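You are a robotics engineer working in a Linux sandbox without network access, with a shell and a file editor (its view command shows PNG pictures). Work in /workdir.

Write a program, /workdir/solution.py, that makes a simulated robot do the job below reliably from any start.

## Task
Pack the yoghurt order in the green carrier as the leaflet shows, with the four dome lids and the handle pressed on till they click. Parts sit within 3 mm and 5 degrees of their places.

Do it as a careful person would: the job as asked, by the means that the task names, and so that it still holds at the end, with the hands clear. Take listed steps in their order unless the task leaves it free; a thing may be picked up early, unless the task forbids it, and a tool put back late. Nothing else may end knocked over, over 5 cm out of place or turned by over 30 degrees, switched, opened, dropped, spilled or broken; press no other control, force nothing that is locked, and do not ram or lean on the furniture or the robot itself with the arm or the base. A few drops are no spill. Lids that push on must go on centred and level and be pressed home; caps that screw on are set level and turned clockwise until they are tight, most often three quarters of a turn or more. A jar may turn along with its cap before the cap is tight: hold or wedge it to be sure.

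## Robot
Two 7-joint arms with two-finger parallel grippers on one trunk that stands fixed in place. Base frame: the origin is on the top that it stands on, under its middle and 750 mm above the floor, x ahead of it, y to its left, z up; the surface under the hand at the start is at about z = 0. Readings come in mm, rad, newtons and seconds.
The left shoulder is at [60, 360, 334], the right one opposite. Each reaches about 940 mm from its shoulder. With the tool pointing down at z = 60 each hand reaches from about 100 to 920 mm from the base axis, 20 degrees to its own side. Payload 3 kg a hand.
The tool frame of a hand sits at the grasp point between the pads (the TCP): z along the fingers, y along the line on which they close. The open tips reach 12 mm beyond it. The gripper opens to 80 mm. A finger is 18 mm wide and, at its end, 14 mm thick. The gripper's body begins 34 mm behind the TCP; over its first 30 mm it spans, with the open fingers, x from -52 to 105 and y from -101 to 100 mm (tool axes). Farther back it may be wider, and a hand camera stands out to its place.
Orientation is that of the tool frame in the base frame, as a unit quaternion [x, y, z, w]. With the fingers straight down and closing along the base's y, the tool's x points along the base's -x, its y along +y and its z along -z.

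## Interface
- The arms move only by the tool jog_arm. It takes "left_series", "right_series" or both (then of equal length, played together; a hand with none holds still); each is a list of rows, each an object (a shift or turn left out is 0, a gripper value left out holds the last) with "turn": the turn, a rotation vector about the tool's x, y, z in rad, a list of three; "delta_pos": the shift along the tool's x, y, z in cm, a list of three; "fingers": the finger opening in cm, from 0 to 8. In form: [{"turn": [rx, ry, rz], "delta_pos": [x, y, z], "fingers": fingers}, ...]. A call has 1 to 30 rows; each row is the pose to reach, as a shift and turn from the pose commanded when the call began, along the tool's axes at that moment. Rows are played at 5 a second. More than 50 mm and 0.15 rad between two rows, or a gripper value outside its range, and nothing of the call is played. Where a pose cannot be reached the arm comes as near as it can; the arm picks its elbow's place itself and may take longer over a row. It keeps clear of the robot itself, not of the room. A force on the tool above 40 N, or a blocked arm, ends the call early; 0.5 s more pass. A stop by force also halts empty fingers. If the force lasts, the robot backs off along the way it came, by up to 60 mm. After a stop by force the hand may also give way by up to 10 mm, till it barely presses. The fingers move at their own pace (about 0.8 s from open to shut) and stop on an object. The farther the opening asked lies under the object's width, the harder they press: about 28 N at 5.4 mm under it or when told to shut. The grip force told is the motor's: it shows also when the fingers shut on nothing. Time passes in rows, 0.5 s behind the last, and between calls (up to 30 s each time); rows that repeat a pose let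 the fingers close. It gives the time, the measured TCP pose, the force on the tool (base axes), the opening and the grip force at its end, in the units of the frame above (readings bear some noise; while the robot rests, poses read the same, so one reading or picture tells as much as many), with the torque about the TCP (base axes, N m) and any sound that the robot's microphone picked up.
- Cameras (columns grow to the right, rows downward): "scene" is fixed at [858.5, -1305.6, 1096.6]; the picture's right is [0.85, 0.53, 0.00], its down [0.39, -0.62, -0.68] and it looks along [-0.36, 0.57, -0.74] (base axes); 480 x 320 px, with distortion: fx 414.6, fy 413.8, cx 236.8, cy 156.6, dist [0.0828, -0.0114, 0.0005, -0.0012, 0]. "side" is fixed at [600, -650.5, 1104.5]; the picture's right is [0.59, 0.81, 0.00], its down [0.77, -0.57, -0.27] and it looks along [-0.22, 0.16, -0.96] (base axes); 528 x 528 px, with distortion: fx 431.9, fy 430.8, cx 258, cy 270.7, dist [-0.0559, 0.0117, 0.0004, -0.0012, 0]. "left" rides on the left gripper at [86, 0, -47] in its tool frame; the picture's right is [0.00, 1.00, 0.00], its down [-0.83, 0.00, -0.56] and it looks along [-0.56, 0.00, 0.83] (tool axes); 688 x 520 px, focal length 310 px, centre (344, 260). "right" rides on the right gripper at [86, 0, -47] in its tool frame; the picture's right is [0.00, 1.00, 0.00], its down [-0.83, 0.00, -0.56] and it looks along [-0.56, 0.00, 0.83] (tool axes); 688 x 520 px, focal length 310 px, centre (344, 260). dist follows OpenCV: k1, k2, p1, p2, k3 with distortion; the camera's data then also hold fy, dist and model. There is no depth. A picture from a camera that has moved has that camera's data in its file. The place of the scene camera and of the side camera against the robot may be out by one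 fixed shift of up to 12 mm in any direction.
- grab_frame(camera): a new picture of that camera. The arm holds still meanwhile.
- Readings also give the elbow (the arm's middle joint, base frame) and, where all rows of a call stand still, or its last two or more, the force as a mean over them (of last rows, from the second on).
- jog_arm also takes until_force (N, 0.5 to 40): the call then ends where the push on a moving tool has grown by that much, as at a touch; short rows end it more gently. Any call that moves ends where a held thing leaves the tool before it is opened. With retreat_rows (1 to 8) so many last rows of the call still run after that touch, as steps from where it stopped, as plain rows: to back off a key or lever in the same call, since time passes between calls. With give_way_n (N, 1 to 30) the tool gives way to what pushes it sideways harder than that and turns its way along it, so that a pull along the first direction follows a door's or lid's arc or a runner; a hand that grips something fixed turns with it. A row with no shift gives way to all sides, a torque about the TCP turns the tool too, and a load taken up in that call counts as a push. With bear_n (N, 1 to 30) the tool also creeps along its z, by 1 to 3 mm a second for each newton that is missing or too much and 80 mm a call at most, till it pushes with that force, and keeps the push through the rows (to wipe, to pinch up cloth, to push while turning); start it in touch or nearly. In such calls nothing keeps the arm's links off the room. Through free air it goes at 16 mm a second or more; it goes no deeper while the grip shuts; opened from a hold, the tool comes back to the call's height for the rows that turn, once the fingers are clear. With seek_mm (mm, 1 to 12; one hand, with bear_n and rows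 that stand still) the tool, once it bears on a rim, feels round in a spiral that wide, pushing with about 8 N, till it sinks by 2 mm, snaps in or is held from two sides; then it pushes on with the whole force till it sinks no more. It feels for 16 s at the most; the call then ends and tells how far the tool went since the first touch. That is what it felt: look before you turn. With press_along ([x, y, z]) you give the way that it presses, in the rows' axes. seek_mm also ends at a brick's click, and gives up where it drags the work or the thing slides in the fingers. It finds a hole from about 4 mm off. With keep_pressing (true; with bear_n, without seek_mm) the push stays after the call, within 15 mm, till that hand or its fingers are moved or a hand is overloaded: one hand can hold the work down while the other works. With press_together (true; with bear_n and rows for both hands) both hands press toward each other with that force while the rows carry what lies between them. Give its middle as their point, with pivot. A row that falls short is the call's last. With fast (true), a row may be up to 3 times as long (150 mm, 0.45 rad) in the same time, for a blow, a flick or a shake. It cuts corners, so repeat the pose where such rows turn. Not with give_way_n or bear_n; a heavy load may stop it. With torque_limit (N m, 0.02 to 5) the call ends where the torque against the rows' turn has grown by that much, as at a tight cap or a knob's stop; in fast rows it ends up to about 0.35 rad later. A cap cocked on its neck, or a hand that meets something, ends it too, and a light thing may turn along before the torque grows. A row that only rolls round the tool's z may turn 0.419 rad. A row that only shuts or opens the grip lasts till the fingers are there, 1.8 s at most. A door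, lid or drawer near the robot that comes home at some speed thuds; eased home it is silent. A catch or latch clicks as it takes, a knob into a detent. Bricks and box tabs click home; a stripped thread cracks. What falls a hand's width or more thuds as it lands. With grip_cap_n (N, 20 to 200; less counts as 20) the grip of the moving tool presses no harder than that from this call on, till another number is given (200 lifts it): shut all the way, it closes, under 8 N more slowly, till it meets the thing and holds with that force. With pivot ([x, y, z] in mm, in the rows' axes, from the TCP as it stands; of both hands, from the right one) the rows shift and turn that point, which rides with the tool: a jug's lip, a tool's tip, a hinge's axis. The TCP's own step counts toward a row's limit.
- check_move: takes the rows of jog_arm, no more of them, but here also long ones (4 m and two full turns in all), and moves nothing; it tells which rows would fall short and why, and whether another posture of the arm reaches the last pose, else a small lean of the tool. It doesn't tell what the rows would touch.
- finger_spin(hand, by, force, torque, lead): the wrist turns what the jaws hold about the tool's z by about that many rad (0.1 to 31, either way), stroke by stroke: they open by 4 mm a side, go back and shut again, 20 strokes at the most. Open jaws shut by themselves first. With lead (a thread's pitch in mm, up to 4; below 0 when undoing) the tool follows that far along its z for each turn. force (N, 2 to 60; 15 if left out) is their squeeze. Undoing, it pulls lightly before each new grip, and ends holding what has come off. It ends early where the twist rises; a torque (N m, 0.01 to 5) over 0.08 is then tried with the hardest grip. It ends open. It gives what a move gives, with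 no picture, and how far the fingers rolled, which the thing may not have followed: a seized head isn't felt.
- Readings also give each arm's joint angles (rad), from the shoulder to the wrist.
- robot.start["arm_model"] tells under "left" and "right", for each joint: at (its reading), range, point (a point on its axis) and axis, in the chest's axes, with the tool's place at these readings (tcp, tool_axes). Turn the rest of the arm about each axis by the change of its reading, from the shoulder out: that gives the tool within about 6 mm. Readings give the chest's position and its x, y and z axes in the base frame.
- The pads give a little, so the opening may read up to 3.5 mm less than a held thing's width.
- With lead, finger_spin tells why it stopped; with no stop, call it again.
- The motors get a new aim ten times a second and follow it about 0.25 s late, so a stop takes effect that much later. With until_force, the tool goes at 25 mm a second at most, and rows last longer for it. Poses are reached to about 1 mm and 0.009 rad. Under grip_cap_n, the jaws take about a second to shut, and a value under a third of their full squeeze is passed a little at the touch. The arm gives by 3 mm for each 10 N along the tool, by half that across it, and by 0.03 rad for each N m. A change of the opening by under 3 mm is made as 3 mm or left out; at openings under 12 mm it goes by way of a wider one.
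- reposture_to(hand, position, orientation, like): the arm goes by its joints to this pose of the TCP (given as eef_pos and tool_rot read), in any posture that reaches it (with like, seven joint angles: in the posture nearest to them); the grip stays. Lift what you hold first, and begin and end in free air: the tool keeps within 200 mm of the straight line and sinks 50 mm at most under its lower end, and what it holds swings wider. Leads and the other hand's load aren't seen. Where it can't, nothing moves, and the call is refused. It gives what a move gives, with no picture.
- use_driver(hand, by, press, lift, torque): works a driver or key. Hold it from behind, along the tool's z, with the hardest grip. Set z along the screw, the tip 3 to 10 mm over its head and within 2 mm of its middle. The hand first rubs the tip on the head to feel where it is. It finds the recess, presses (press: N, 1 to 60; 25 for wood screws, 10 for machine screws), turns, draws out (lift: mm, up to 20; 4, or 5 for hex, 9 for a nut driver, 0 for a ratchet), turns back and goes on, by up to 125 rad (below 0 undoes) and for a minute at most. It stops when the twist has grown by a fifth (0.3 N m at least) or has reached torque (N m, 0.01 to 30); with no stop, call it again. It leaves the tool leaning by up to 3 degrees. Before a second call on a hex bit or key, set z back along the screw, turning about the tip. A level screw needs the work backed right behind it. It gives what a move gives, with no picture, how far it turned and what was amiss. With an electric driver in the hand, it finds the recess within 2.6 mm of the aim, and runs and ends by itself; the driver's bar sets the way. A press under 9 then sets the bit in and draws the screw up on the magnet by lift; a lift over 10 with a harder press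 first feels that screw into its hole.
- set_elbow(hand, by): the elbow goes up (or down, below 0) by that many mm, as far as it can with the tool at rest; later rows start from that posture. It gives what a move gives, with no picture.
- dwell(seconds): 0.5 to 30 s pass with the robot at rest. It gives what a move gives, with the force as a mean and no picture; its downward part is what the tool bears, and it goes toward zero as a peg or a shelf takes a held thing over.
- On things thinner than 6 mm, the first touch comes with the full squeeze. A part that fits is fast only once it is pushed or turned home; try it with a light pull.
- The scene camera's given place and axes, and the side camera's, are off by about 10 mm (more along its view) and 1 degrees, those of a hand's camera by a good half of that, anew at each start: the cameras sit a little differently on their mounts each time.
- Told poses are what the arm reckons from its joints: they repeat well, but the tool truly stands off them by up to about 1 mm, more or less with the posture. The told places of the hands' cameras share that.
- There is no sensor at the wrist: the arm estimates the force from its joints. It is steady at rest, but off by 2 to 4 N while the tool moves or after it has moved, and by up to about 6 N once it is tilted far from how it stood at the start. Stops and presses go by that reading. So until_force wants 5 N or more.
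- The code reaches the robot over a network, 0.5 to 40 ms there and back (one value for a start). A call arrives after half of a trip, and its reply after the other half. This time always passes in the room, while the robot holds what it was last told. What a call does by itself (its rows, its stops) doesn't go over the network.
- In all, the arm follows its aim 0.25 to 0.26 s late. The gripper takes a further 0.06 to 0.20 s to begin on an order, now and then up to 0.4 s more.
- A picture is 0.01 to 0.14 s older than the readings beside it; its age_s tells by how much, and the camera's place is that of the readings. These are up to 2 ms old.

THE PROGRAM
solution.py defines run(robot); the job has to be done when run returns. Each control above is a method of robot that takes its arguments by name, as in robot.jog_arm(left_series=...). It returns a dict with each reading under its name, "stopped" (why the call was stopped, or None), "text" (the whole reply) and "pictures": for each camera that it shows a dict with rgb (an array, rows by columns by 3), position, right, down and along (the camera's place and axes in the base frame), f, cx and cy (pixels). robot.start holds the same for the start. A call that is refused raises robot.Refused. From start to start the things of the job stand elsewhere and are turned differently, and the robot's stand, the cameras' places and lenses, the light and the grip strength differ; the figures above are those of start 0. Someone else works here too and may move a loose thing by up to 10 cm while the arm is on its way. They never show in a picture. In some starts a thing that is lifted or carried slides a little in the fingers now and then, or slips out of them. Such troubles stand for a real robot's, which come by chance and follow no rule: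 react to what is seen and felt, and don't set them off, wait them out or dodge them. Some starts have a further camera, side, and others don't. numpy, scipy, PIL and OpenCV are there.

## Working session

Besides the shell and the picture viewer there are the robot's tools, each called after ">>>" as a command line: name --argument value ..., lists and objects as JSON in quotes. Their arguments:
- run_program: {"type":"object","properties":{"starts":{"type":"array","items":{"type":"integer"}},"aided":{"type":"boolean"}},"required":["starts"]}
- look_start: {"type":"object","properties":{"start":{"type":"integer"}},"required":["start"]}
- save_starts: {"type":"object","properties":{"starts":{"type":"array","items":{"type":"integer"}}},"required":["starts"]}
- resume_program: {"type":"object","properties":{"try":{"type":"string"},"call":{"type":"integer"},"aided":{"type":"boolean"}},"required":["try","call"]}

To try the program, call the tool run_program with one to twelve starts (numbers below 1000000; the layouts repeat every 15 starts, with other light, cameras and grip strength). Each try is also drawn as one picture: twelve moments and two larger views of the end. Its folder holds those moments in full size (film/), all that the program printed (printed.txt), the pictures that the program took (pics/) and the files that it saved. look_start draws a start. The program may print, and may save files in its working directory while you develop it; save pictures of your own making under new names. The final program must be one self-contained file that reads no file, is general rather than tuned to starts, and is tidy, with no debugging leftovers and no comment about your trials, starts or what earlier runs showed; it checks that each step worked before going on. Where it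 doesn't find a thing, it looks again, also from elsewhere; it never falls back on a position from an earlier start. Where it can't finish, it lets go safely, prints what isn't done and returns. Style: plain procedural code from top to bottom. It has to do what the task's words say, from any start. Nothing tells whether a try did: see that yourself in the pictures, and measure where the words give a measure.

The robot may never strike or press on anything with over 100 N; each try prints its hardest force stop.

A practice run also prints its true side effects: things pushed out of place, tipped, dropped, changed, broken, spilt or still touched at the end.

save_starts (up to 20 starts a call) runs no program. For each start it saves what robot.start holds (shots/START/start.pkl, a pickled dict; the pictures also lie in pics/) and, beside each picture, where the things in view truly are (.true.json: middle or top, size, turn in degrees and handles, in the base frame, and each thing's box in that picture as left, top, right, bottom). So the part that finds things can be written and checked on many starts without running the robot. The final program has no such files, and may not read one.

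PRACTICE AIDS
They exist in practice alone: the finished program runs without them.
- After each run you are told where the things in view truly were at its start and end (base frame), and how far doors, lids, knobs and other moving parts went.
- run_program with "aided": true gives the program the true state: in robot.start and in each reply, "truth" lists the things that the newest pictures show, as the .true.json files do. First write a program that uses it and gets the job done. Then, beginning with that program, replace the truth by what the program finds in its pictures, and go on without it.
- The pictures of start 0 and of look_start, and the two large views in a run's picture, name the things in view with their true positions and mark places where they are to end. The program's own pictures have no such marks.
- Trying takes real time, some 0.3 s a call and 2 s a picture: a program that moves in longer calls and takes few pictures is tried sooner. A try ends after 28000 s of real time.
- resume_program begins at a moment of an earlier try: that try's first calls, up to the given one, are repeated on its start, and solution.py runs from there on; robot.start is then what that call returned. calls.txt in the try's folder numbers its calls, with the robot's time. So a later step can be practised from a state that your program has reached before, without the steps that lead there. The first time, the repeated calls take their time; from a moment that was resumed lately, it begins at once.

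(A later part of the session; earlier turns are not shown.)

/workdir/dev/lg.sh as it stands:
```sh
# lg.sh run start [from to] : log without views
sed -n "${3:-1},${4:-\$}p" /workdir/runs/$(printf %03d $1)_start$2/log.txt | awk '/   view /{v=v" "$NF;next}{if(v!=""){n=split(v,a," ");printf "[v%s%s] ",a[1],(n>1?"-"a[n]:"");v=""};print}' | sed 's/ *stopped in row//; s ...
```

```bash
cd /workdir; W=190 sh dev/lg.sh 9 0 | head -330
```

```text
[v0-16] 51.1 c39 calibrated 0.77 [363.4 -452.7 8. ] (array([-1.5, 2.1, 4.9]), array([-0., -0., -0.]))
 51.1 c39 leaflet 511 213 380.81
 51.1 c39 cands rack [((0.61), 290, -210, 23), ((0.37), 291, -268, 25)]
 51.1 c39 cands handle [((0.67), 260, -210, 82)]
 51.1 c39 cands spoon [((0.5), 320, -135, 63), ((0.48), 320, -285, 63), ((0.47), 320, -184, 63), ((0.46), 320, -235, 63)]
 51.1 c39 cands pot [((0.76), 404, -824, 38), ((0.73), 361, -673, 38), ((0.71), 252, -619, 38), ((0.68), 239, -776, 38)]
 51.1 c39 cands honey [((0.64), 454, -119, 31), ((0.58), 524, -351, 32), ((0.22), 575, -87, 32)]
 51.1 c39 redness [38.2 26.9]
 51.1 c39 redness [32.2 19. ]
 51.1 c39 cands berry [((0.51), 549, -423, 19), ((0.48), 528, -174, 19)]
 51.1 c39 cands granola [((0.59), 421, -271, 19), ((0.56), 582, -77, 15), ((0.17), 628, -21, 20)]
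 51.1 c39 cands lid [((0.59), 456, -600, 19), ((0.49), 406, -931, 18), ((0.44), 560, -590, 20), ((0.36), 569, -689, 18), ((0.17), 642, -864, 19)]
 51.1 c39 stock 0 {}
 51.1 c39 PLAN pot (-45, 45, 4) [404.3 -823.8 37.6] 0.09 cost 2.04 lean 30.00 w 54 drop 0 True
[v17] 84.2 c42 see 0.64 127 [-0.6 0.9 1.5] 1.98 err [-0.3 1. 1.1] tilt 0
[v18] 85.9 c44 see 0.58 121 [0.5 -0.8 -1.1] 0.15 err [0.2 0.3 -0.1] tilt 0
 90.1 c46 gripped 56.40 17.10
 91.6 c47 lifted 56.40 16.80
[v19] 91.6 c48 held 0.46 0.60 80 [0.4 -0.1 -0.9] [0.1 -0.1 0.1] 56.40 16.80 err [-0.5 0.7 0.6] tilt 0
 91.6 c48 bring ((0.5), 0, array([0. , -0.1, -0.2, 2.8, 0. , 0.9, 0. ]))
[v20] 94.6 c50 held 0.59 0.61 80 [0.2 0.1 -0.1] [0. 0. 0.] 56.40 16.60 err [0.1 0.5 1.3] tilt 0
 94.6 c50 carrier 0.74 110 [-0. -0.1 0.2]
[v21] 96.0 c52 held 0.59 0.60 80 [-0.1 -0.1 0.1] [-0. 0.1 -0. ] 56.40 17.00 err [0.3 0.4 1.5] tilt 0
 96.0 c52 carrier 0.76 102 [0.2 0.1 0.1]
 100.4 c54 inserted 0.80 [-1.9, 2.0, 1.6] 56.40
[v22] 104.2 c57 carrier 0.80 149 [-0.2 -0. -0.4]
 104.2 c57 confirm 0.66 104 [-0.2 1. 0.3] 0.89 err [-0.3 -0. 0.2] tilt 0
 104.2 c57 PLAN pot (-45, -45, 4) [361.4 -672.9 38.2] 0.22 cost 1.56 lean 20.00 w 54 drop 0 True
[v23] 113.8 c60 see 0.69 135 [-0.4 0.4 0.4] 0.06 err [0.1 0.5 0.6] tilt 0
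[v24] 116.3 c62 see 0.62 143 [-0.1 -0.2 -0.3] 0.16 err [-0. 0.3 0.3] tilt 0
 120.5 c64 gripped 54.70 16.20
 122.0 c65 lifted 54.70 16.20
[v25] 122.0 c66 held 0.25 0.66 89 [1.4 0.8 -2.8] [-1.6 -0.1 -0.6] 54.70 16.20 err [-0.9 0.3 3. ] tilt 2
 122.0 c66 bring ((2.1), 8, array([-0.6, -0.1, 0.2, 2.8, 0. , 0.8, 0. ]))
[v26] 123.9 c68 held 0.63 0.64 88 [0.1 0. -0. ] [-0.2 0.1 -0.1] 54.70 16.60 err [-1.4 0.9 2.8] tilt 1
 123.9 c68 carrier 0.76 149 [-0.1 -0.1 0.2]
[v27] 125.4 c70 held 0.65 0.65 88 [0.1 0. -0.1] [-0. -0. -0.] 54.70 17.00 err [-0.8 1. 3.1] tilt 1
 125.4 c70 carrier 0.75 126 [0. 0.2 -0.2]
 129.2 c72 inserted 0.09 [-1.5, 0.7, 0.8] 54.70
[v28] 132.9 c75 carrier 0.78 163 [-0.3 0.1 0.1]
 132.9 c75 confirm 0.63 105 [-0.2 0.9 0.2] 0.32 err [-0.5 0.4 0.1] tilt 0
 132.9 c75 PLAN pot (45, 45, 4) [239.3 -775.9 38. ] 0.10 cost 0.76 lean 10.00 w 54 drop 0 True
[v29] 139.0 c78 see 0.65 150 [-0. 0.5 0.4] 0.10 err [0.3 0.5 0.5] tilt 0
[v30] 140.8 c80 see 0.61 154 [-0.1 0. 0. ] 0.05 err [0.2 0.5 0.5] tilt 0
 144.9 c82 gripped 53.00 16.90
 146.4 c83 lifted 53.00 16.50
[v31] 146.4 c84 held 0.35 0.72 84 [0.4 -0.3 -1.9] [-0. -0.8 -0. ] 53.00 16.50 err [-0.9 1.2 2.1] tilt 0
 146.4 c84 bring ((0.2), 0, array([-0.1, -0. , -0. , 2.8, 0. , 0.6, 0.1]))
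[v32] 149.5 c86 held 0.66 0.67 83 [0.1 -0. -0.2] [-0. -0.1 -0. ] 53.00 16.70 err [-0.9 -0. 2.7] tilt 1
 149.5 c86 carrier 0.74 98 [0.3 -0.1 0.2]
[v33] 150.9 c88 held 0.66 0.66 83 [0. 0. 0.] [-0. 0.1 -0. ] 53.00 16.60 err [-0.9 0.6 2.4] tilt 1
 150.9 c88 carrier 0.72 90 [-0.2 0. -0.1]
 155.7 c90 ! 15 FORCENone [0.1 -0. -2.4] 
 155.7 c90 inserted 2.35 [0.0, 3.6, 0.7] 53.00
[v34] 159.5 c93 carrier 0.77 123 [0.1 -0. 0.1]
 159.5 c93 confirm 0.59 120 [-0.7 0.6 0.7] 0.70 err [-0.8 0.5 0.8] tilt 0
 159.5 c93 PLAN pot (45, -45, 4) [251.6 -618.8 38.4] 0.06 cost 1.84 lean 10.00 w 54 drop 0 True
[v35] 165.1 c96 see 0.68 150 [-0.6 0.3 0.1] 0.12 err [-0. 0.5 0.5] tilt 0
[v36] 166.8 c98 see 0.62 154 [0.2 -0.2 -0.1] 0.07 err [0.2 0.3 0.4] tilt 0
 171.0 c100 gripped 53.70 16.00
 172.7 c101 lifted 53.70 16.60
[v37] 172.7 c102 held 0.47 0.70 89 [1.5 -0.1 -1.7] [-0.2 -1. -0. ] 53.70 16.60 err [-0.8 0.9 2. ] tilt 0
 172.7 c102 bring ((0.4), 0, array([-0.9, 0. , 0.5, 2.7, 0. , 0.6, 0.1]))
[v38] 176.6 c105 held 0.66 0.67 89 [-0. 0. 0.1] [-0. 0.1 -0. ] 53.70 16.60 err [-0.7 1.1 1.5] tilt 1
 176.6 c105 carrier 0.73 107 [0.1 0.1 -0.1]
[v39] 178.8 c107 held 0.67 0.67 89 [0. 0. -0.] [-0. 0. -0.] 53.70 16.40 err [-1.2 0.1 1.6] tilt 1
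 178.8 c107 carrier 0.71 87 [-0. -0.2 -0.1]
 183.3 c109 ! 15 FORCENone [0.4 0.5 -2.7] 
 183.3 c109 inserted 2.73 [-2.2, 1.9, 0.4] 53.70
[v40] 187.2 c112 carrier 0.75 113 [-0.1 0.2 0.2]
 187.2 c112 confirm 0.59 119 [-0.4 0.9 0.6] 0.64 err [-0.2 0.8 0.6] tilt 0
 187.2 c112 PLAN granola (-45, 45, 56.3) [421.2 -270.6 18.9] 0.87 cost 2.10 lean 30.00 w 50 drop 0 True
[v41] 196.9 c116 see 0.56 116 [0.1 -0. 0. ] 2.46 err [0.3 0.4 -0.1] tilt 0
[v42] 198.7 c118 see 0.54 106 [0.1 0.1 -0.3] 2.03 err [0.4 0.5 -0.4] tilt 0
 202.7 c120 gripped 49.60 16.70
 204.4 c121 lifted 49.60 16.90
[v43] 204.4 c122 held 0.38 0.52 75 [0.1 0. 0.4] [-0. 0.5 -0. ] 49.60 16.90 err [0.9 0.7 -0.1] tilt 0
 204.4 c122 bring ((0.2), 0, array([-0.1, -0.1, -0.1, 2.8, 0. , 1. , 0. ]))
[v44] 207.2 c125 held 0.46 0.52 72 [-0.5 -0.2 -0.2] [0. 3. 0.] 49.60 16.20 err [0.5 -0.4 -0.9] tilt 1
 207.2 c125 carrier 0.75 80 [-0.1 -0.1 -0.2]
 207.2 c125 below 0.61 51 [0.5 -0.8 -0. ] [-0.1 1. ]
[v45] 208.7 c127 held 0.45 0.48 74 [0. -0.1 0.5] [0.3 -3.4 0.1] 49.60 16.80 err [0.9 -0.1 -1.5] tilt 2
 208.7 c127 carrier 0.76 88 [0.1 -0.3 0.1]
 208.7 c127 below 0.52 45 [0.1 0.1 0. ] [0.4 0.2]
 211.3 c129 inserted 0.61 [0.0, 1.7, 0.0] 49.60
[v46] 214.3 c132 carrier 0.79 112 [-0.1 0.3 -0. ]
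 214.3 c132 confirm 0.58 103 [-0.5 0.6 0.8] 1.19 err [-0.4 0. 0.8] tilt 0
 214.3 c132 PLAN berry (-45, -45, 56.3) [549.4 -422.6 18.7] 1.39 cost 1.46 lean 20.00 w 50 drop 0 True
[v47] 220.7 c135 see 0.49 109 [0.3 -0.2 -0.4] 1.81 err [0.7 0.2 -0.7] tilt 0
[v48] 222.5 c137 see 0.45 107 [-0.3 0.1 0. ] 1.24 err [0.4 0.3 -0.7] tilt 0
 226.1 c139 gripped 49.60 17.80
 227.8 c140 lifted 49.60 18.40
[v49] 227.8 c141 held 0.19 0.54 71 [-0.8 -0.2 -0.3] [0.1 -0.9 0.1] 49.60 18.40 err [0.9 -0.1 -1.2] tilt 0
 227.8 c141 bring ((0.5), 0, array([-0.6, -0.1, 0.1, 2.8, 0. , 0.8, 0. ]))
[v50] 230.9 c144 held 0.53 0.54 72 [0. 0. 0.1] [0.2 0.3 0.1] 49.60 18.10 err [0.9 -0.3 -0.8] tilt 2
 230.9 c144 carrier 0.73 121 [0.5 -0.2 0.1]
 230.9 c144 below 0.63 66 [-0.1 -0.3 0.1] [-0.2 0.9]
[v51] 232.4 c146 held 0.50 0.51 69 [0.1 -0.1 -0.1] [0. 0.1 0. ] 49.60 17.80 err [0.8 -0.3 -0.9] tilt 2
 232.4 c146 carrier 0.71 116 [-0.3 0.1 -0. ]
 232.4 c146 below 0.51 60 [-0. -0. 0.] [-0.4 0.6]
 235.0 c148 inserted 0.40 [-1.6, 2.7, 0.2] 49.60
[v52] 237.9 c151 carrier 0.74 127 [0.1 0.2 0.1]
 237.9 c151 confirm 0.56 101 [-1.4 1.4 0.3] 0.72 err [-0.3 0.9 0.5] tilt 0
 237.9 c151 PLAN berry (45, 45, 56.3) [528.1 -174.5 18.8] 1.32 cost 0.75 lean 10.00 w 50 drop 0 True
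[v53] 242.7 c154 see 0.46 108 [0.7 0.2 -0.8] 1.98 err [0.8 0.7 -1. ] tilt 0
[v54] 244.5 c156 see 0.47 103 [-0.3 -0.2 0.4] 1.44 err [0.5 0.5 -0.6] tilt 0
 248.1 c158 gripped 49.60 17.50
 249.8 c159 lifted 49.60 17.60
[v55] 249.8 c160 held 0.35 0.54 69 [-0.4 -0.1 -0.1] [-0.2 -0.5 -0. ] 49.60 17.60 err [0.4 0.6 -1.1] tilt 0
 249.8 c160 bring ((0.2), 0, array([-0.2, -0.1, 0.1, 2.8, 0. , 0.6, 0.1]))
[v56] 251.9 c162 held 0.51 0.53 69 [-0.2 -0.1 0.2] [0. 0.2 0. ] 49.60 17.80 err [0.6 -0. -1. ] tilt 2
 251.9 c162 carrier 0.71 57 [0.1 -0.1 0. ]
 251.9 c162 below 0.49 85 [0.8 -0.3 0.3] [-0.6 0.6]
[v57] 253.3 c164 held 0.52 0.52 69 [0. -0. -0.] [0.1 0. 0. ] 49.60 17.90 err [0.7 0.3 -0.6] tilt 2
 253.3 c164 carrier 0.68 58 [-0.1 -0. -0.1]
 253.3 c164 below 0.50 78 [0.2 0. 0.2] [0.2 0.3]
 255.9 c166 inserted 0.33 [-1.3, 2.8, 0.0] 49.60
[v58] 258.9 c169 carrier 0.77 96 [-0.1 0.2 -0. ]
 258.9 c169 confirm 0.48 97 [-0.9 0.6 0.2] 0.99 err [-0.4 0.1 0.3] tilt 0
 258.9 c169 PLAN granola (45, -45, 56.3) [582. -77.3 14.7] 10.49 cost 0.71 lean -0.00 w 50 drop 0 True
[v59] 262.9 c172 see 0.52 103 [0.2 0.3 -0.1] 10.87 err [0.2 0.9 -1.3] tilt 13
[v60] 264.6 c174 see 0.47 103 [-0.2 -0.3 0.5] 11.31 err [-0. 0.6 -0.8] tilt 13
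 268.2 c176 gripped 49.60 18.00
 269.9 c177 lifted 49.60 17.80
[v61] 269.9 c178 held 0.24 0.46 66 [0.6 -0.1 -0.8] [-0.4 0.2 0. ] 49.60 17.80 err [0.1 0.5 0. ] tilt 13
 269.9 c178 bring ((0.5), 0, array([-0.3, -0. , -0.1, 2.8, -0. , 0.4, 0.2]))
[v62] 272.8 c180 held 0.36 0.41 63 [-1.2 0. 0.1] [0. 1.6 -0. ] 49.60 17.90 err [0.8 -0.3 0.5] tilt 1
 272.8 c180 carrier 0.71 86 [-0.1 -0.3 0.1]
 272.8 c180 below 0.49 96 [0.6 -0.6 0.2] [-0.4 0.9]
[v63] 274.3 c182 held 0.35 0.41 67 [1.4 -0. 0.9] [0.1 3.4 -0. ] 49.60 18.10 err [0.1 0.5 -1.4] tilt 1
 274.3 c182 carrier 0.75 78 [0.2 0. -0.2]
 274.3 c182 below 0.50 89 [-0. 0. 0.2] [0.2 0.3]
 276.9 c184 inserted 0.78 [-1.4, 2.1, 4.3] 49.60
[v64] 279.9 c187 carrier 0.73 80 [0. 0.2 -0. ]
 279.9 c187 confirm 0.44 75 [0.6 -0.3 -0.7] 1.52 err [0.5 0.1 -0.6] tilt 0
 279.9 c187 PLAN lid (-45, 45, 60.5) [456.4 -599.7 19.4] 0.43 cost 2.01 lean 30.00 w 58 drop 0 True
[v65] 294.3 c191 see 0.59 156 [-0.1 0. 1.1] 0.49 
[v66] 296.0 c193 see 0.55 156 [-0.4 0.2 -0.1] 0.68 
 299.5 c195 ! 2 (right hand): the held thing left the tool; the commanded pose is now the measured one None [0.2 -0.1 0. ] 
 299.5 c195 gripped 54.70 1.90
 301.2 c196 lifted 56.40 2.70
[v67] 301.2 c197 held 0.24 0.41 125 [-2.4 -0.2 1.7] [0.1 -1.4 0. ] 56.40 2.70 
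 301.2 c197 bring ((0.3), 0, array([-0.1, -0.1, -0.1, 2.8, 0. , 1. , 0. ]))
[v68] 307.7 c200 held 0.38 0.39 125 [-0. -0. 0.1] [-0.1 -0.4 -0.1] 56.40 2.00 
 307.7 c200 carrier 0.76 80 [-0.1 0. 0.1]
 307.7 c200 below 0.65 22 [-0.2 -0.2 -0. ] [-0.5 0.6]
[v69] 309.2 c202 held 0.39 0.39 125 [0. 0. -0.] [0. 0.1 0. ] 56.40 2.30 
 309.2 c202 carrier 0.75 81 [-0.1 -0.1 0. ]
 309.2 c202 below 0.57 9 [-0.3 -0.1 -0. ] [-0.5 0.6]
 312.5 c204 inserted 3.16 [-1.2, 2.9, -0.4] 58.50
 316.2 c205 ! 15 FORCEsnap [2.8 0. -6.4] 
 316.2 c205 pressed -4.04 [-0.9, 4.0, 0.2] 59.20
[v70] 319.5 c208 carrier 0.77 127 [-0.1 0. 0.2]
 319.5 c208 confirm 0.57 132 [-0.8 0.5 0.1] 2.06 
 319.5 c208 PLAN lid (-45, -45, 60.5) [406.1 -930.8 18.4] 0.53 cost 1.78 lean 20.00 w 58 drop 0 True
[v71] 329.4 c211 see 0.46 156 [-0. 0.3 1.4] 0.67 
[v72] 331.1 c213 see 0.44 156 [0.2 0.2 0. ] 0.63 
 334.4 c215 ! 2 (right hand): the held thing left the tool; the commanded pose is now the measured one None [-0.3 -0.1 0.4] 
 334.4 c215 gripped 51.70 15.50
 336.1 c216 lifted 56.10 0.00
 336.1 c216 LOST 56.10 0.00 [406.2 -930.1 92.5]
[v73-75] 346.9 c224 cands lid [((0.56), 406, -930, 19)]
 346.9 c224 PLAN lid (-45, -45, 60.5) [559.9 -589.6 19.6] 1.17 cost 1.98 lean 20.00 w 58 drop 0 True
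[v76] 360.3 c227 see 0.39 156 [0.4 0.1 0.3] 0.79 
[v77] 362.1 c229 see 0.39 156 [-0.8 -0.3 -1.2] 0.19 
 365.6 c231 ! 2 (right hand): the held thing left the tool; the commanded pose is now the measured one None [0.2 -0.3 -0.1] 
 365.6 c231 gripped 55.10 6.00
 367.1 c232 lifted 55.10 6.80
[v78] 367.1 c233 held 0.15 0.29 122 [-2.8 0.3 1.5] [-0.2 -3.8 -0.1] 55.10 6.80 
 367.1 c233 bring ((0.7), 0, array([-0.6, -0.2, 0.1, 2.8, 0. , 0.8, 0. ]))
[v79] 371.1 c236 held 0.19 0.31 122 [-3. 0.4 2. ] [0.1 -2.2 0.1] 55.10 6.00 
 371.1 c236 carrier 0.74 122 [0.1 -0. -0.1]
 371.1 c236 below 0.59 50 [-0. -0.2 0.1] [-1.4 1.4]
[v80] 372.5 c238 held 0.30 0.34 124 [-1.3 -0.4 1. ] [0.3 -0.8 0.1] 55.10 6.50 
 372.5 c238 carrier 0.72 117 [-0.2 -0.2 -0. ]
 372.5 c238 below 0.57 22 [-0.2 0.1 -0. ] [-1.4 1.3]
 375.8 c240 inserted 3.32 [-0.3, 2.1, 2.9] 59.20
 378.6 c241 ! 12 FORCENone [3.4 -0.1 -10.9] 
 378.6 c241 pressed 0.32 [-0.9, 1.1, 0.1] 59.20
[v81] 380.1 c243 held 0.14 0.38 129 [3.3 -0.1 -3.4] [-0.2 -1.1 -0.1] 59.20 17.30 
 380.1 c243 carrier 0.73 107 [0.1 0.4 0.1]
 380.1 c243 below 0.54 18 [0.2 0.2 0. ] [-1.4 1.3]
 383.9 c245 ! 9 FORCE None [1.4 0. -1.9] 
 383.9 c245 inserted 5.32 [-0.3, 1.1, 0.8] 59.20
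 386.2 c246 ! 9 FORCE None [6.6 0. -14.3] 
 386.2 c246 pressed 4.72 [-1.4, 2.4, -0.3] 59.20
[v82] 387.6 c248 held 0.34 0.37 129 [0.4 -0.1 0.2] [-0.5 -3. -0.2] 59.20 17.90 
 387.6 c248 carrier 0.72 113 [-0. -0.2 0.1]
 387.6 c248 below 0.53 15 [0.2 -0.7 0. ] [-1.4 1.3]
 391.1 c250 ! 9 FORCE None [0.5 -0. -0.9] 
 391.1 c250 inserted 4.05 [-0.5, 0.9, 0.9] 59.20
 394.6 c251 ! 15 FORCEsnap [2.9 0.1 -9.7] 
 394.6 c251 pressed -1.05 [-0.4, 0.2, 2.7] 59.20
[v83] 397.9 c254 carrier 0.73 121 [0.1 0.1 -0.2]
 397.9 c254 confirm 0.54 132 [-0.7 0.8 0.3] 1.13 
 397.9 c254 PLAN lid (45, 45, 60.5) [569.7 -688.5 18.4] 13.37 cost 0.85 lean 10.00 w 58 drop 0 True
[v84] 403.3 c257 see 0.44 156 [-0.2 -0.1 0.5] 14.40 err [-0.5 0.3 -0.1] tilt 14
[v85] 405.1 c259 see 0.41 156 [0.3 0.5 0.7] 14.33 err [-0.2 0.8 0.6] tilt 14
 408.4 c261 ! 2 (right hand): the held thing left the tool; the commanded pose is now the measured one None [-0.4 -0.7 -0.5] 
 408.4 c261 gripped 55.10 4.70
 409.9 c262 lifted 55.10 4.80
[v86] 409.9 c263 held 0.20 0.27 124 [-2. 0.2 2.1] [0.1 -1.5 0. ] 55.10 4.80 err [1.2 0.8 -1.7] tilt 14
 409.9 c263 bring ((0.4), 0, array([-0.2, -0.1, 0.1, 2.8, 0. , 0.7, 0.1]))
[v87] 413.3 c265 held 0.19 0.24 124 [-2. 0.2 2. ] [0.3 -1.2 0.1] 55.10 5.10 err [0.9 0.5 -1.2] tilt 0
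 413.3 c265 carrier 0.70 65 [-0.1 -0.1 0.3]
 413.3 c265 below 0.48 61 [0.2 0.2 0. ] [-0.9 0.6]
[v88] 414.8 c267 held 0.31 0.40 129 [-1.9 -0.6 2.3] [0.1 -1.3 0. ] 56.80 10.60 err [0.9 -0.4 -2.2] tilt 0
 414.8 c267 carrier 0.68 62 [0.1 -0.1 -0.4]
 414.8 c267 below 0.56 33 [0.3 0.3 0. ] [-0.7 0.8]
 418.1 c269 inserted 2.86 [0.0, 3.2, -0.7] 58.50
 421.2 c270 ! 13 FORCEsnap [1.3 0. -9.1] 
 421.2 c270 pressed -1.84 [-0.9, 1.1, -0.5] 58.80
[v89] 424.6 c273 carrier 0.77 103 [0.1 0.2 0.3]
 424.6 c273 confirm 0.58 117 [-0.8 0.8 0.1] 0.90 err [-0.1 0.2 0.5] tilt 0
 424.6 c273 PLAN lid (45, -45, 60.5) [406.2 -930.3 19. ] 0.25 cost 0.79 lean -0.00 w 58 drop 0 True
[v90] 429.3 c276 see 0.45 156 [0.3 0.2 0.7] 1.15 
[v91] 431.0 c278 see 0.40 156 [-0.1 0.1 0.4] 0.81 
 434.4 c280 ! 2 (right hand): the held thing left the tool; the commanded pose is now the measured one None [0.4 -0.2 -0.1] 
 434.4 c280 gripped 55.10 6.00
 435.9 c281 lifted 55.40 6.30
[v92] 435.9 c282 held 0.12 0.20 120 [-1.9 0.1 1.5] [-0.3 -1.4 -0. ] 55.40 6.30 
 435.9 c282 bring ((0.5), 0, array([-0.4, -0.1, -0. , 2.8, 0. , 0.4, -0.4]))
[v93] 438.9 c284 held 0.15 0.26 126 [-4.7 -0. 4. ] [-0. -2.5 0. ] 55.40 7.00 
 438.9 c284 carrier 0.65 81 [-0.2 -0.1 -0.1]
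 438.9 c284 below 0.44 70 [-0.6 0.7 -0.2] [0.6 -0.3]
[v94] 440.5 c286 held 0.29 0.38 125 [-1.9 -0.3 1.9] [-0.2 -1.1 -0. ] 57.50 12.20 
 440.5 c286 carrier 0.67 62 [0. 0. -0.]
 440.5 c286 below 0.56 37 [0.1 -0.3 -0.1] [-0.1 0.4]
 443.7 c288 inserted 2.75 [0.3, 2.7, 2.2] 59.80
 447.3 c289 ! 15 FORCEsnap [-0.4 -0.2 -9. ] 
 447.3 c289 pressed -2.05 [-1.0, 2.8, 1.5] 59.80
[v95] 450.7 c292 carrier 0.66 95 [-0.1 0. 0.1]
 450.7 c292 confirm 0.54 115 [-1.5 0.2 0.2] 0.72 
 450.7 c292 PLAN honey (-101, 0, 12.5) [524.1 -350.8 32. ] 1.19 cost 9.05 lean -0.00 w 33 drop 0 True
[v96] 483.4 c295 see 0.71 125 [0.2 0.1 -0.9] 0.28 err [0.2 0.3 0.1] tilt 0
[v97] 485.2 c297 see 0.65 123 [0.3 0.3 -0.4] 0.09 err [0.5 0.5 -0.3] tilt 0
 489.3 c299 gripped 33.30 17.10
 491.0 c300 lifted 33.30 16.70
[v98] 491.0 c301 held 0.60 0.67 72 [0.3 -0.1 -0.5] [-0.1 -0.6 -0. ] 33.30 16.70 err [-0.1 0.7 0.9] tilt 0
 491.0 c301 bring ((8.1), 0, array([0.8, 0.2, -1.4, 2.8, -2.6, -0.4, -1.1]))
 496.1 c302 REFUSED [1. 0. -1.3 2.7 -1.1 0.1 -1.2] [array([1.4, 0. , -1.6, 2.7, -1.1, 0.1, -1.3]), array([1.1, 0.2, -1.6, 2.6, -2.5, -0.5, -0.8]), array([1.3, 0.2, -2.1, 2.8, -2.5, -0.5, -1.
 496.1 c302 REFUSED [1. 0. -1.3 2.7 -1.1 0.1 -1.2] [array([1.2, 0.3, -1.6, 2.6, -2. , -0.4, -1. ]), array([1.9, 0.4, -2.4, 2.8, -2.7, -0.5, -1.1]), array([0.8, 0.2, -1.4, 2.8, -2.6, -0.4, -1
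 496.1 c302 NO WAY [1. 0. -1.3 2.7 -1.1 0.1 -1.2] [0.8 0.2 -1.4 2.8 -2.6 -0.4 -1.1]
 496.1 c302 bring ((8.4), 6, array([0.8, 0.2, -1.4, 2.8, -2.6, -0.4, -1.1]))
 496.1 c302 REFUSED [1. 0. -1.3 2.7 -1.1 0.1 -1.2] [array([1.6, 0.4, -2.1, 2.5, -2.4, -0.5, -0.8]), array([1.9, 0.3, -2.4, 2.8, -2.8, -0.5, -0.8]), array([0.8, 0.2, -1.4, 2.8, -2.6, -0.4, -1
 496.1 c302 REFUSED [1. 0. -1.3 2.7 -1.1 0.1 -1.2] [array([1.5, 0.1, -2.1, 2.6, -2.7, -0.5, -0.8]), array([1.7, 0.4, -2.5, 2.9, -2.3, -0.5, -1.4]), array([0.8, 0.2, -1.4, 2.8, -2.6, -0.4, -1
 496.1 c302 REFUSED [1. 0. -1.3 2.7 -1.1 0.1 -1.2] [array([1.1, 0.3, -1.5, 2.5, -2.5, -0.5, -0.2]), array([2.1, 0.7, -2.4, 2.9, -2.6, -0.5, -1.3]), array([0.8, 0.2, -1.4, 2.8, -2.6, -0.4, -1
 496.1 c302 bring ((9.5), 12, array([0.8, 0.2, -1.4, 2.8, -2.6, -0.4, -1.1]))
 496.1 c302 NO WAY [1. 0. -1.3 2.7 -1.1 0.1 -1.2] [0.8 0.2 -1.4 2.8 -2.6 -0.4 -1.1]
 496.1 c302 bring ((11.0), 6, array([0.8, 0.2, -1.4, 2.8, -2.6, -0.4, -0.8]))
 496.1 c302 REFUSED [1. 0. -1.3 2.7 -1.1 0.1 -1.2] [array([1.2, 0.2, -1.8, 2.7, -2.1, -0.4, -1.1]), array([1.7, 0.2, -2.5, 2.9, -2.4, -0.5, -1.2]), array([1.4, 0.4, -2. , 2.9, -2.5, -0.5, -1
 496.1 c302 NO WAY [1. 0. -1.3 2.7 -1.1 0.1 -1.2] [0.8 0.2 -1.4 2.8 -2.6 -0.4 -0.8]
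 496.1 c302 bring ((0.7), 0, array([-0.7, 0.2, -0. , 2.5, -0. , 0.4, -1.5]))
[v99] 590.4 c304 held 0.60 0.68 73 [-0.4 -0. 0.8] [0.1 0.8 0. ] 33.30 16.50 err [1. 0.8 -0.3] tilt 1
 594.9 c306 set aside [424. -668.5 30.5] 0.27
[v100-102] 606.4 c314 carrier 0.74 272 [0.1 0. -0.5]
 606.4 c314 PLAN honey (-101, 0, 12.5) [454.2 -118.6 31.3] 0.78 cost 9.65 lean -0.00 w 33 drop 6 True
[v103] 640.0 c317 see 0.77 125 [-0. -0.1 -0.2] 0.06 err [0.2 0.2 0.1] tilt 0
[v104] 641.7 c319 see 0.76 123 [0. 0.2 0.1] 0.15 err [0.2 0.4 0.2] tilt 0
 645.7 c321 gripped 33.30 16.90
 647.4 c322 lifted 33.30 16.20
[v105] 647.4 c323 held 0.40 0.80 73 [-0. -0.1 0.8] [-0.3 -0.1 -0. ] 33.30 16.20 err [-0.1 -0.2 0.5] tilt 0
 647.4 c323 bring ((8.8), 0, array([0.8, 0.2, -1.4, 2.8, -2.7, -0.4, -1. ]))
 647.4 c323 REFUSED [0.5 0.2 0.1 2.5 -0. 0.4 1.2] [array([1. , 0.4, -1.2, 2.5, -1.8, -0.3, -0. ]), array([1.6, 0.7, -2. , 2.4, -2.3, -0.5, -0.4]), array([1.3, 0.3, -2.2, 2.9, -2.4, -0.5, -1.
 647.4 c323 NO WAY [0.5 0.2 0.1 2.5 -0. 0.4 1.2] [0.8 0.2 -1.4 2.8 -2.7 -0.4 -1. ]
 647.4 c323 bring ((8.7), 0, array([0.8, 0.2, -1.4, 2.8, -2.7, -0.4, -1. ]))
 647.4 c323 REFUSED [0.5 0.2 0.1 2.5 -0. 0.4 1.2] [array([1. , 0.4, -1.4, 2.5, -2.1, -0.5, -0.4]), array([2.2, 0.5, -2.8, 2.8, -2.7, -0.5, -0.5]), array([0.8, 0.2, -1.4, 2.8, -2.7, -0.4, -1.
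 647.4 c323 REFUSED [0.5 0.2 0.1 2.5 -0. 0.4 1.2] [array([1.2, 0.4, -1.5, 2.4, -2.3, -0.5, -0.1]), array([1.5, 0.3, -2. , 2.8, -2.7, -0.5, -0.7]), array([0.8, 0.2, -1.4, 2.8, -2.7, -0.4, -1.
 647.4 c323 NO WAY [0.5 0.2 0.1 2.5 -0. 0.4 1.2] [0.8 0.2 -1.4 2.8 -2.7 -0.4 -1. ]
 647.4 c323 bring ((10.7), 12, array([0.8, 0.2, -1.4, 2.8, -2.7, -0.4, -1. ]))
 647.4 c323 REFUSED [0.5 0.2 0.1 2.5 -0. 0.4 1.2] [array([1.1, -0. , -1.6, 2.7, -1.8, -0.2, -1.3]), array([1.5, 0.3, -1.9, 2.6, -2.6, -0.5, -0.4]), array([1.8, 0.4, -2.4, 2.8, -2.7, -0.5, -0
 647.4 c323 REFUSED [0.5 0.2 0.1 2.5 -0. 0.4 1.2] [array([1.7, 0.2, -2. , 2.6, -2.6, -0.5, -0.1]), array([1.7, 0.6, -2.2, 2.8, -2.8, -0.5, -1.1]), array([0.8, 0.2, -1.4, 2.8, -2.7, -0.4, -1.
 647.4 c323 REFUSED [0.5 0.2 0.1 2.5 -0. 0.4 1.2] [array([1. , 0.3, -1.2, 2.5, -2. , -0.4, -0. ]), array([0.3, -0.2, -0.5, 2.4, -2.8, -0.5, -0.3]), array([0.2, -0.3, -0.7, 2.7, -2.8, -0.5, -
 647.4 c323 bring ((9.7), 6, array([0.8, 0.2, -1.4, 2.8, -2.7, -0.4, -1. ]))
 744.2 c324 REFUSED [0.4 0.1 -0.2 2.6 -0.8 0.4 0.1] [array([0.5, 0.1, -0.3, 2.6, -0.7, 0.4, 0. ]), array([1.3, 0.2, -2. , 2.6, -2.4, -0.5, -0.8]), array([1.5, 0.5, -2.1, 2.9, -2.3, -0.5, -0.
[v106] 766.4 c328 held 0.66 0.72 73 [-0.2 -0.1 0.2] [0.1 0.2 -0. ] 33.30 16.70 err [0. 1. 0.6] tilt 0
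 766.4 c328 carrier 0.70 48 [-0.3 0.2 -0.2]
[v107] 767.9 c330 held 0.75 0.76 73 [0. 0.1 -0.1] [-0. -0.1 0. ] 33.30 16.70 err [-0.2 -0.1 -0.1] tilt 0
 767.9 c330 carrier 0.68 39 [0.4 -0.3 0.3]
 771.1 c332 inserted 0.08 [-1.3, 0.8, -0.3] 33.30
[v108] 774.4 c335 carrier 0.58 45 [0.1 0.1 -0. ]
 774.4 c335 confirm 0.70 94 [0.1 0.4 0.2] 0.06 err [0.5 0.2 -0. ] tilt 0
 774.4 c335 PLAN honey (101, 0, 12.5) [423.5 -668.4 27.3] 0.36 cost 1.89 lean 10.00 w 33 drop 0 True
[v109] 788.2 c340 see 0.72 127 [0.6 0.3 2.9] 0.21 err [1.1 0.9 -0.8] tilt 0
[v110] 789.9 c342 see 0.72 124 [-0.2 -0.2 0.4] 0.08 err [0.9 0.6 -0.4] tilt 0
 793.6 c344 gripped 33.30 18.20
 795.1 c345 lifted 33.30 17.30
[v111] 795.1 c346 held 0.44 0.73 72 [-0.7 -0.2 0.1] [0.1 -0.2 0. ] 33.30 17.30 err [0.3 0.4 -0.2] tilt 0
 795.1 c346 bring ((0.3), 0, array([-0.2, 0.1, -0. , 2.6, -0.1, 0.6, -0.2]))
[v112] 798.5 c349 held 0.68 0.70 72 [0.4 0. -0.2] [-0. 0.1 -0. ] 33.30 18.20 err [0.8 0.1 0.2] tilt 0
 798.5 c349 carrier 0.67 71 [0. -0.3 0.2]
[v113] 800.0 c351 held 0.73 0.73 72 [0.1 -0. -0. ] [0. 0. 0.] 33.30 18.40 err [0.3 -0.2 0.8] tilt 0
 800.0 c351 carrier 0.58 51 [-0.1 0.1 0.3]
 803.8 c353 inserted 0.34 [-0.8, 1.5, 0.2] 33.30
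[v114] 807.3 c356 carrier 0.63 67 [-0.1 0.1 -0.1]
 807.3 c356 confirm 0.72 94 [-0.1 -0.1 0. ] 0.09 err [0.1 -0.2 0.2] tilt 0
 807.3 c356 PLAN spoon (-101, 55, 6) [320.2 -134.9 63.1] 0.28 cost 7.36 lean 40.00 w 2 drop 0 True
[v115] 811.9 c359 rack 0.87 50 [-0.2 0.6 0.3]
 811.9 c359 see 0.45 65 [0.2 -0. 0. ] 0.08 err [0.2 0.6 1.4] tilt 0
[v116] 813.6 c361 rack 0.86 49 [0. -0. -0.1]
 813.6 c361 see 0.48 67 [0.2 -0. 0. ] 0.09 err [0.4 0.6 1.3] tilt 0
 817.6 c363 gripped 2.00 17.30
 819.3 c364 lifted 2.00 16.60
[v117] 819.3 c365 held 0.44 0.53 28 [-0.2 -0.2 -0.2] [0.1 -0.4 0.1] 2.00 16.60 err [0.1 0.9 1.1] tilt 0
 819.3 c365 bring ((1.7), 0, array([-0.2, -0.3, 0.1, 2.8, -0.1, 1.2, -0.1]))
[v118] 823.7 c369 held 0.39 0.52 35 [1. -0.3 0.8] [0.1 1. 0.3] 2.00 17.30 err [-0.9 -0.1 1.3] tilt 0
 823.7 c369 carrier 0.66 63 [-1.4 0.5 -0.1]
[v119] 825.2 c371 held 0.52 0.48 48 [1.2 -0.2 1.1] [-0.1 0.4 -0.2] 2.00 16.60 err [-2.1 -0.3 1.9] tilt 1
 825.2 c371 carrier 0.60 54 [-0.3 -0.1 0.4]
 829.6 c373 ! 14 FORCENone [1. 0.1 -1.3] 
 829.6 c373 inserted 1.61 [-0.4, 2.0, 1.7] 2.00
[v120] 833.4 c376 carrier 0.62 60 [-0.1 0.5 0.7]
 833.4 c376 confirm 0.62 64 [0.1 -0.5 -0.7] 0.13 err [0.8 0.1 0.2] tilt 3
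 833.4 c376 PLAN spoon (-101, -55, 6) [320. -284.1 63.6] 0.60 cost 9.33 lean 30.00 w 23 drop 16 True
[v121] 837.9 c379 rack 0.86 46 [-0.1 -0.4 0. ]
 837.9 c379 see 0.42 58 [0. -0.2 -0.2] 0.15 err [-0.1 0.3 1.5] tilt 0
[v122] 839.7 c381 rack 0.87 44 [0.4 0.1 0.1]
 839.7 c381 see 0.47 56 [0.2 0. -0. ] 0.08 err [0.4 0.5 1.5] tilt 0
 843.1 c383 gripped 23.10 17.80
 844.8 c384 lifted 23.10 18.00
[v123] 844.8 c385 held 0.42 0.64 61 [-0.9 -0.2 1. ] [0.2 0.1 0.1] 23.10 18.00 err [0.3 0.6 0.3] tilt 0
 844.8 c385 bring ((5.8), 8, array([-2. , -1. , 1.3, 2.8, 1.1, 1.6, -0.1]))
[v124] 852.3 c388 held 0.72 0.73 61 [-0.2 -0.1 0.1] [0. 0.1 0. ] 23.10 17.40 err [-0.1 0.1 0.5] tilt 0
 852.3 c388 carrier 0.71 91 [1.9 -0.8 -1. ]
[v125] 853.9 c390 held 0.67 0.69 61 [-0.2 -0.1 0.1] [0.1 0.1 0.1] 23.10 18.00 err [0.1 0.1 0. ] tilt 0
 853.9 c390 carrier 0.73 91 [-0. 0.1 0.2]
 857.5 c392 inserted 0.61 [-3.0, -0.1, 2.4] 23.10
[v126] 860.9 c395 carrier 0.72 114 [0. -0.4 -0.1]
 860.9 c395 confirm 0.59 56 [-0.2 0.4 0.6] 1.72 err [-0.1 0.5 0.6] tilt 2
 860.9 c395 PLAN spoon (101, 55, 6) [320.3 -234.4 63.2] 0.43 cost 8.65 lean 30.00 w 23 drop 16 True
```

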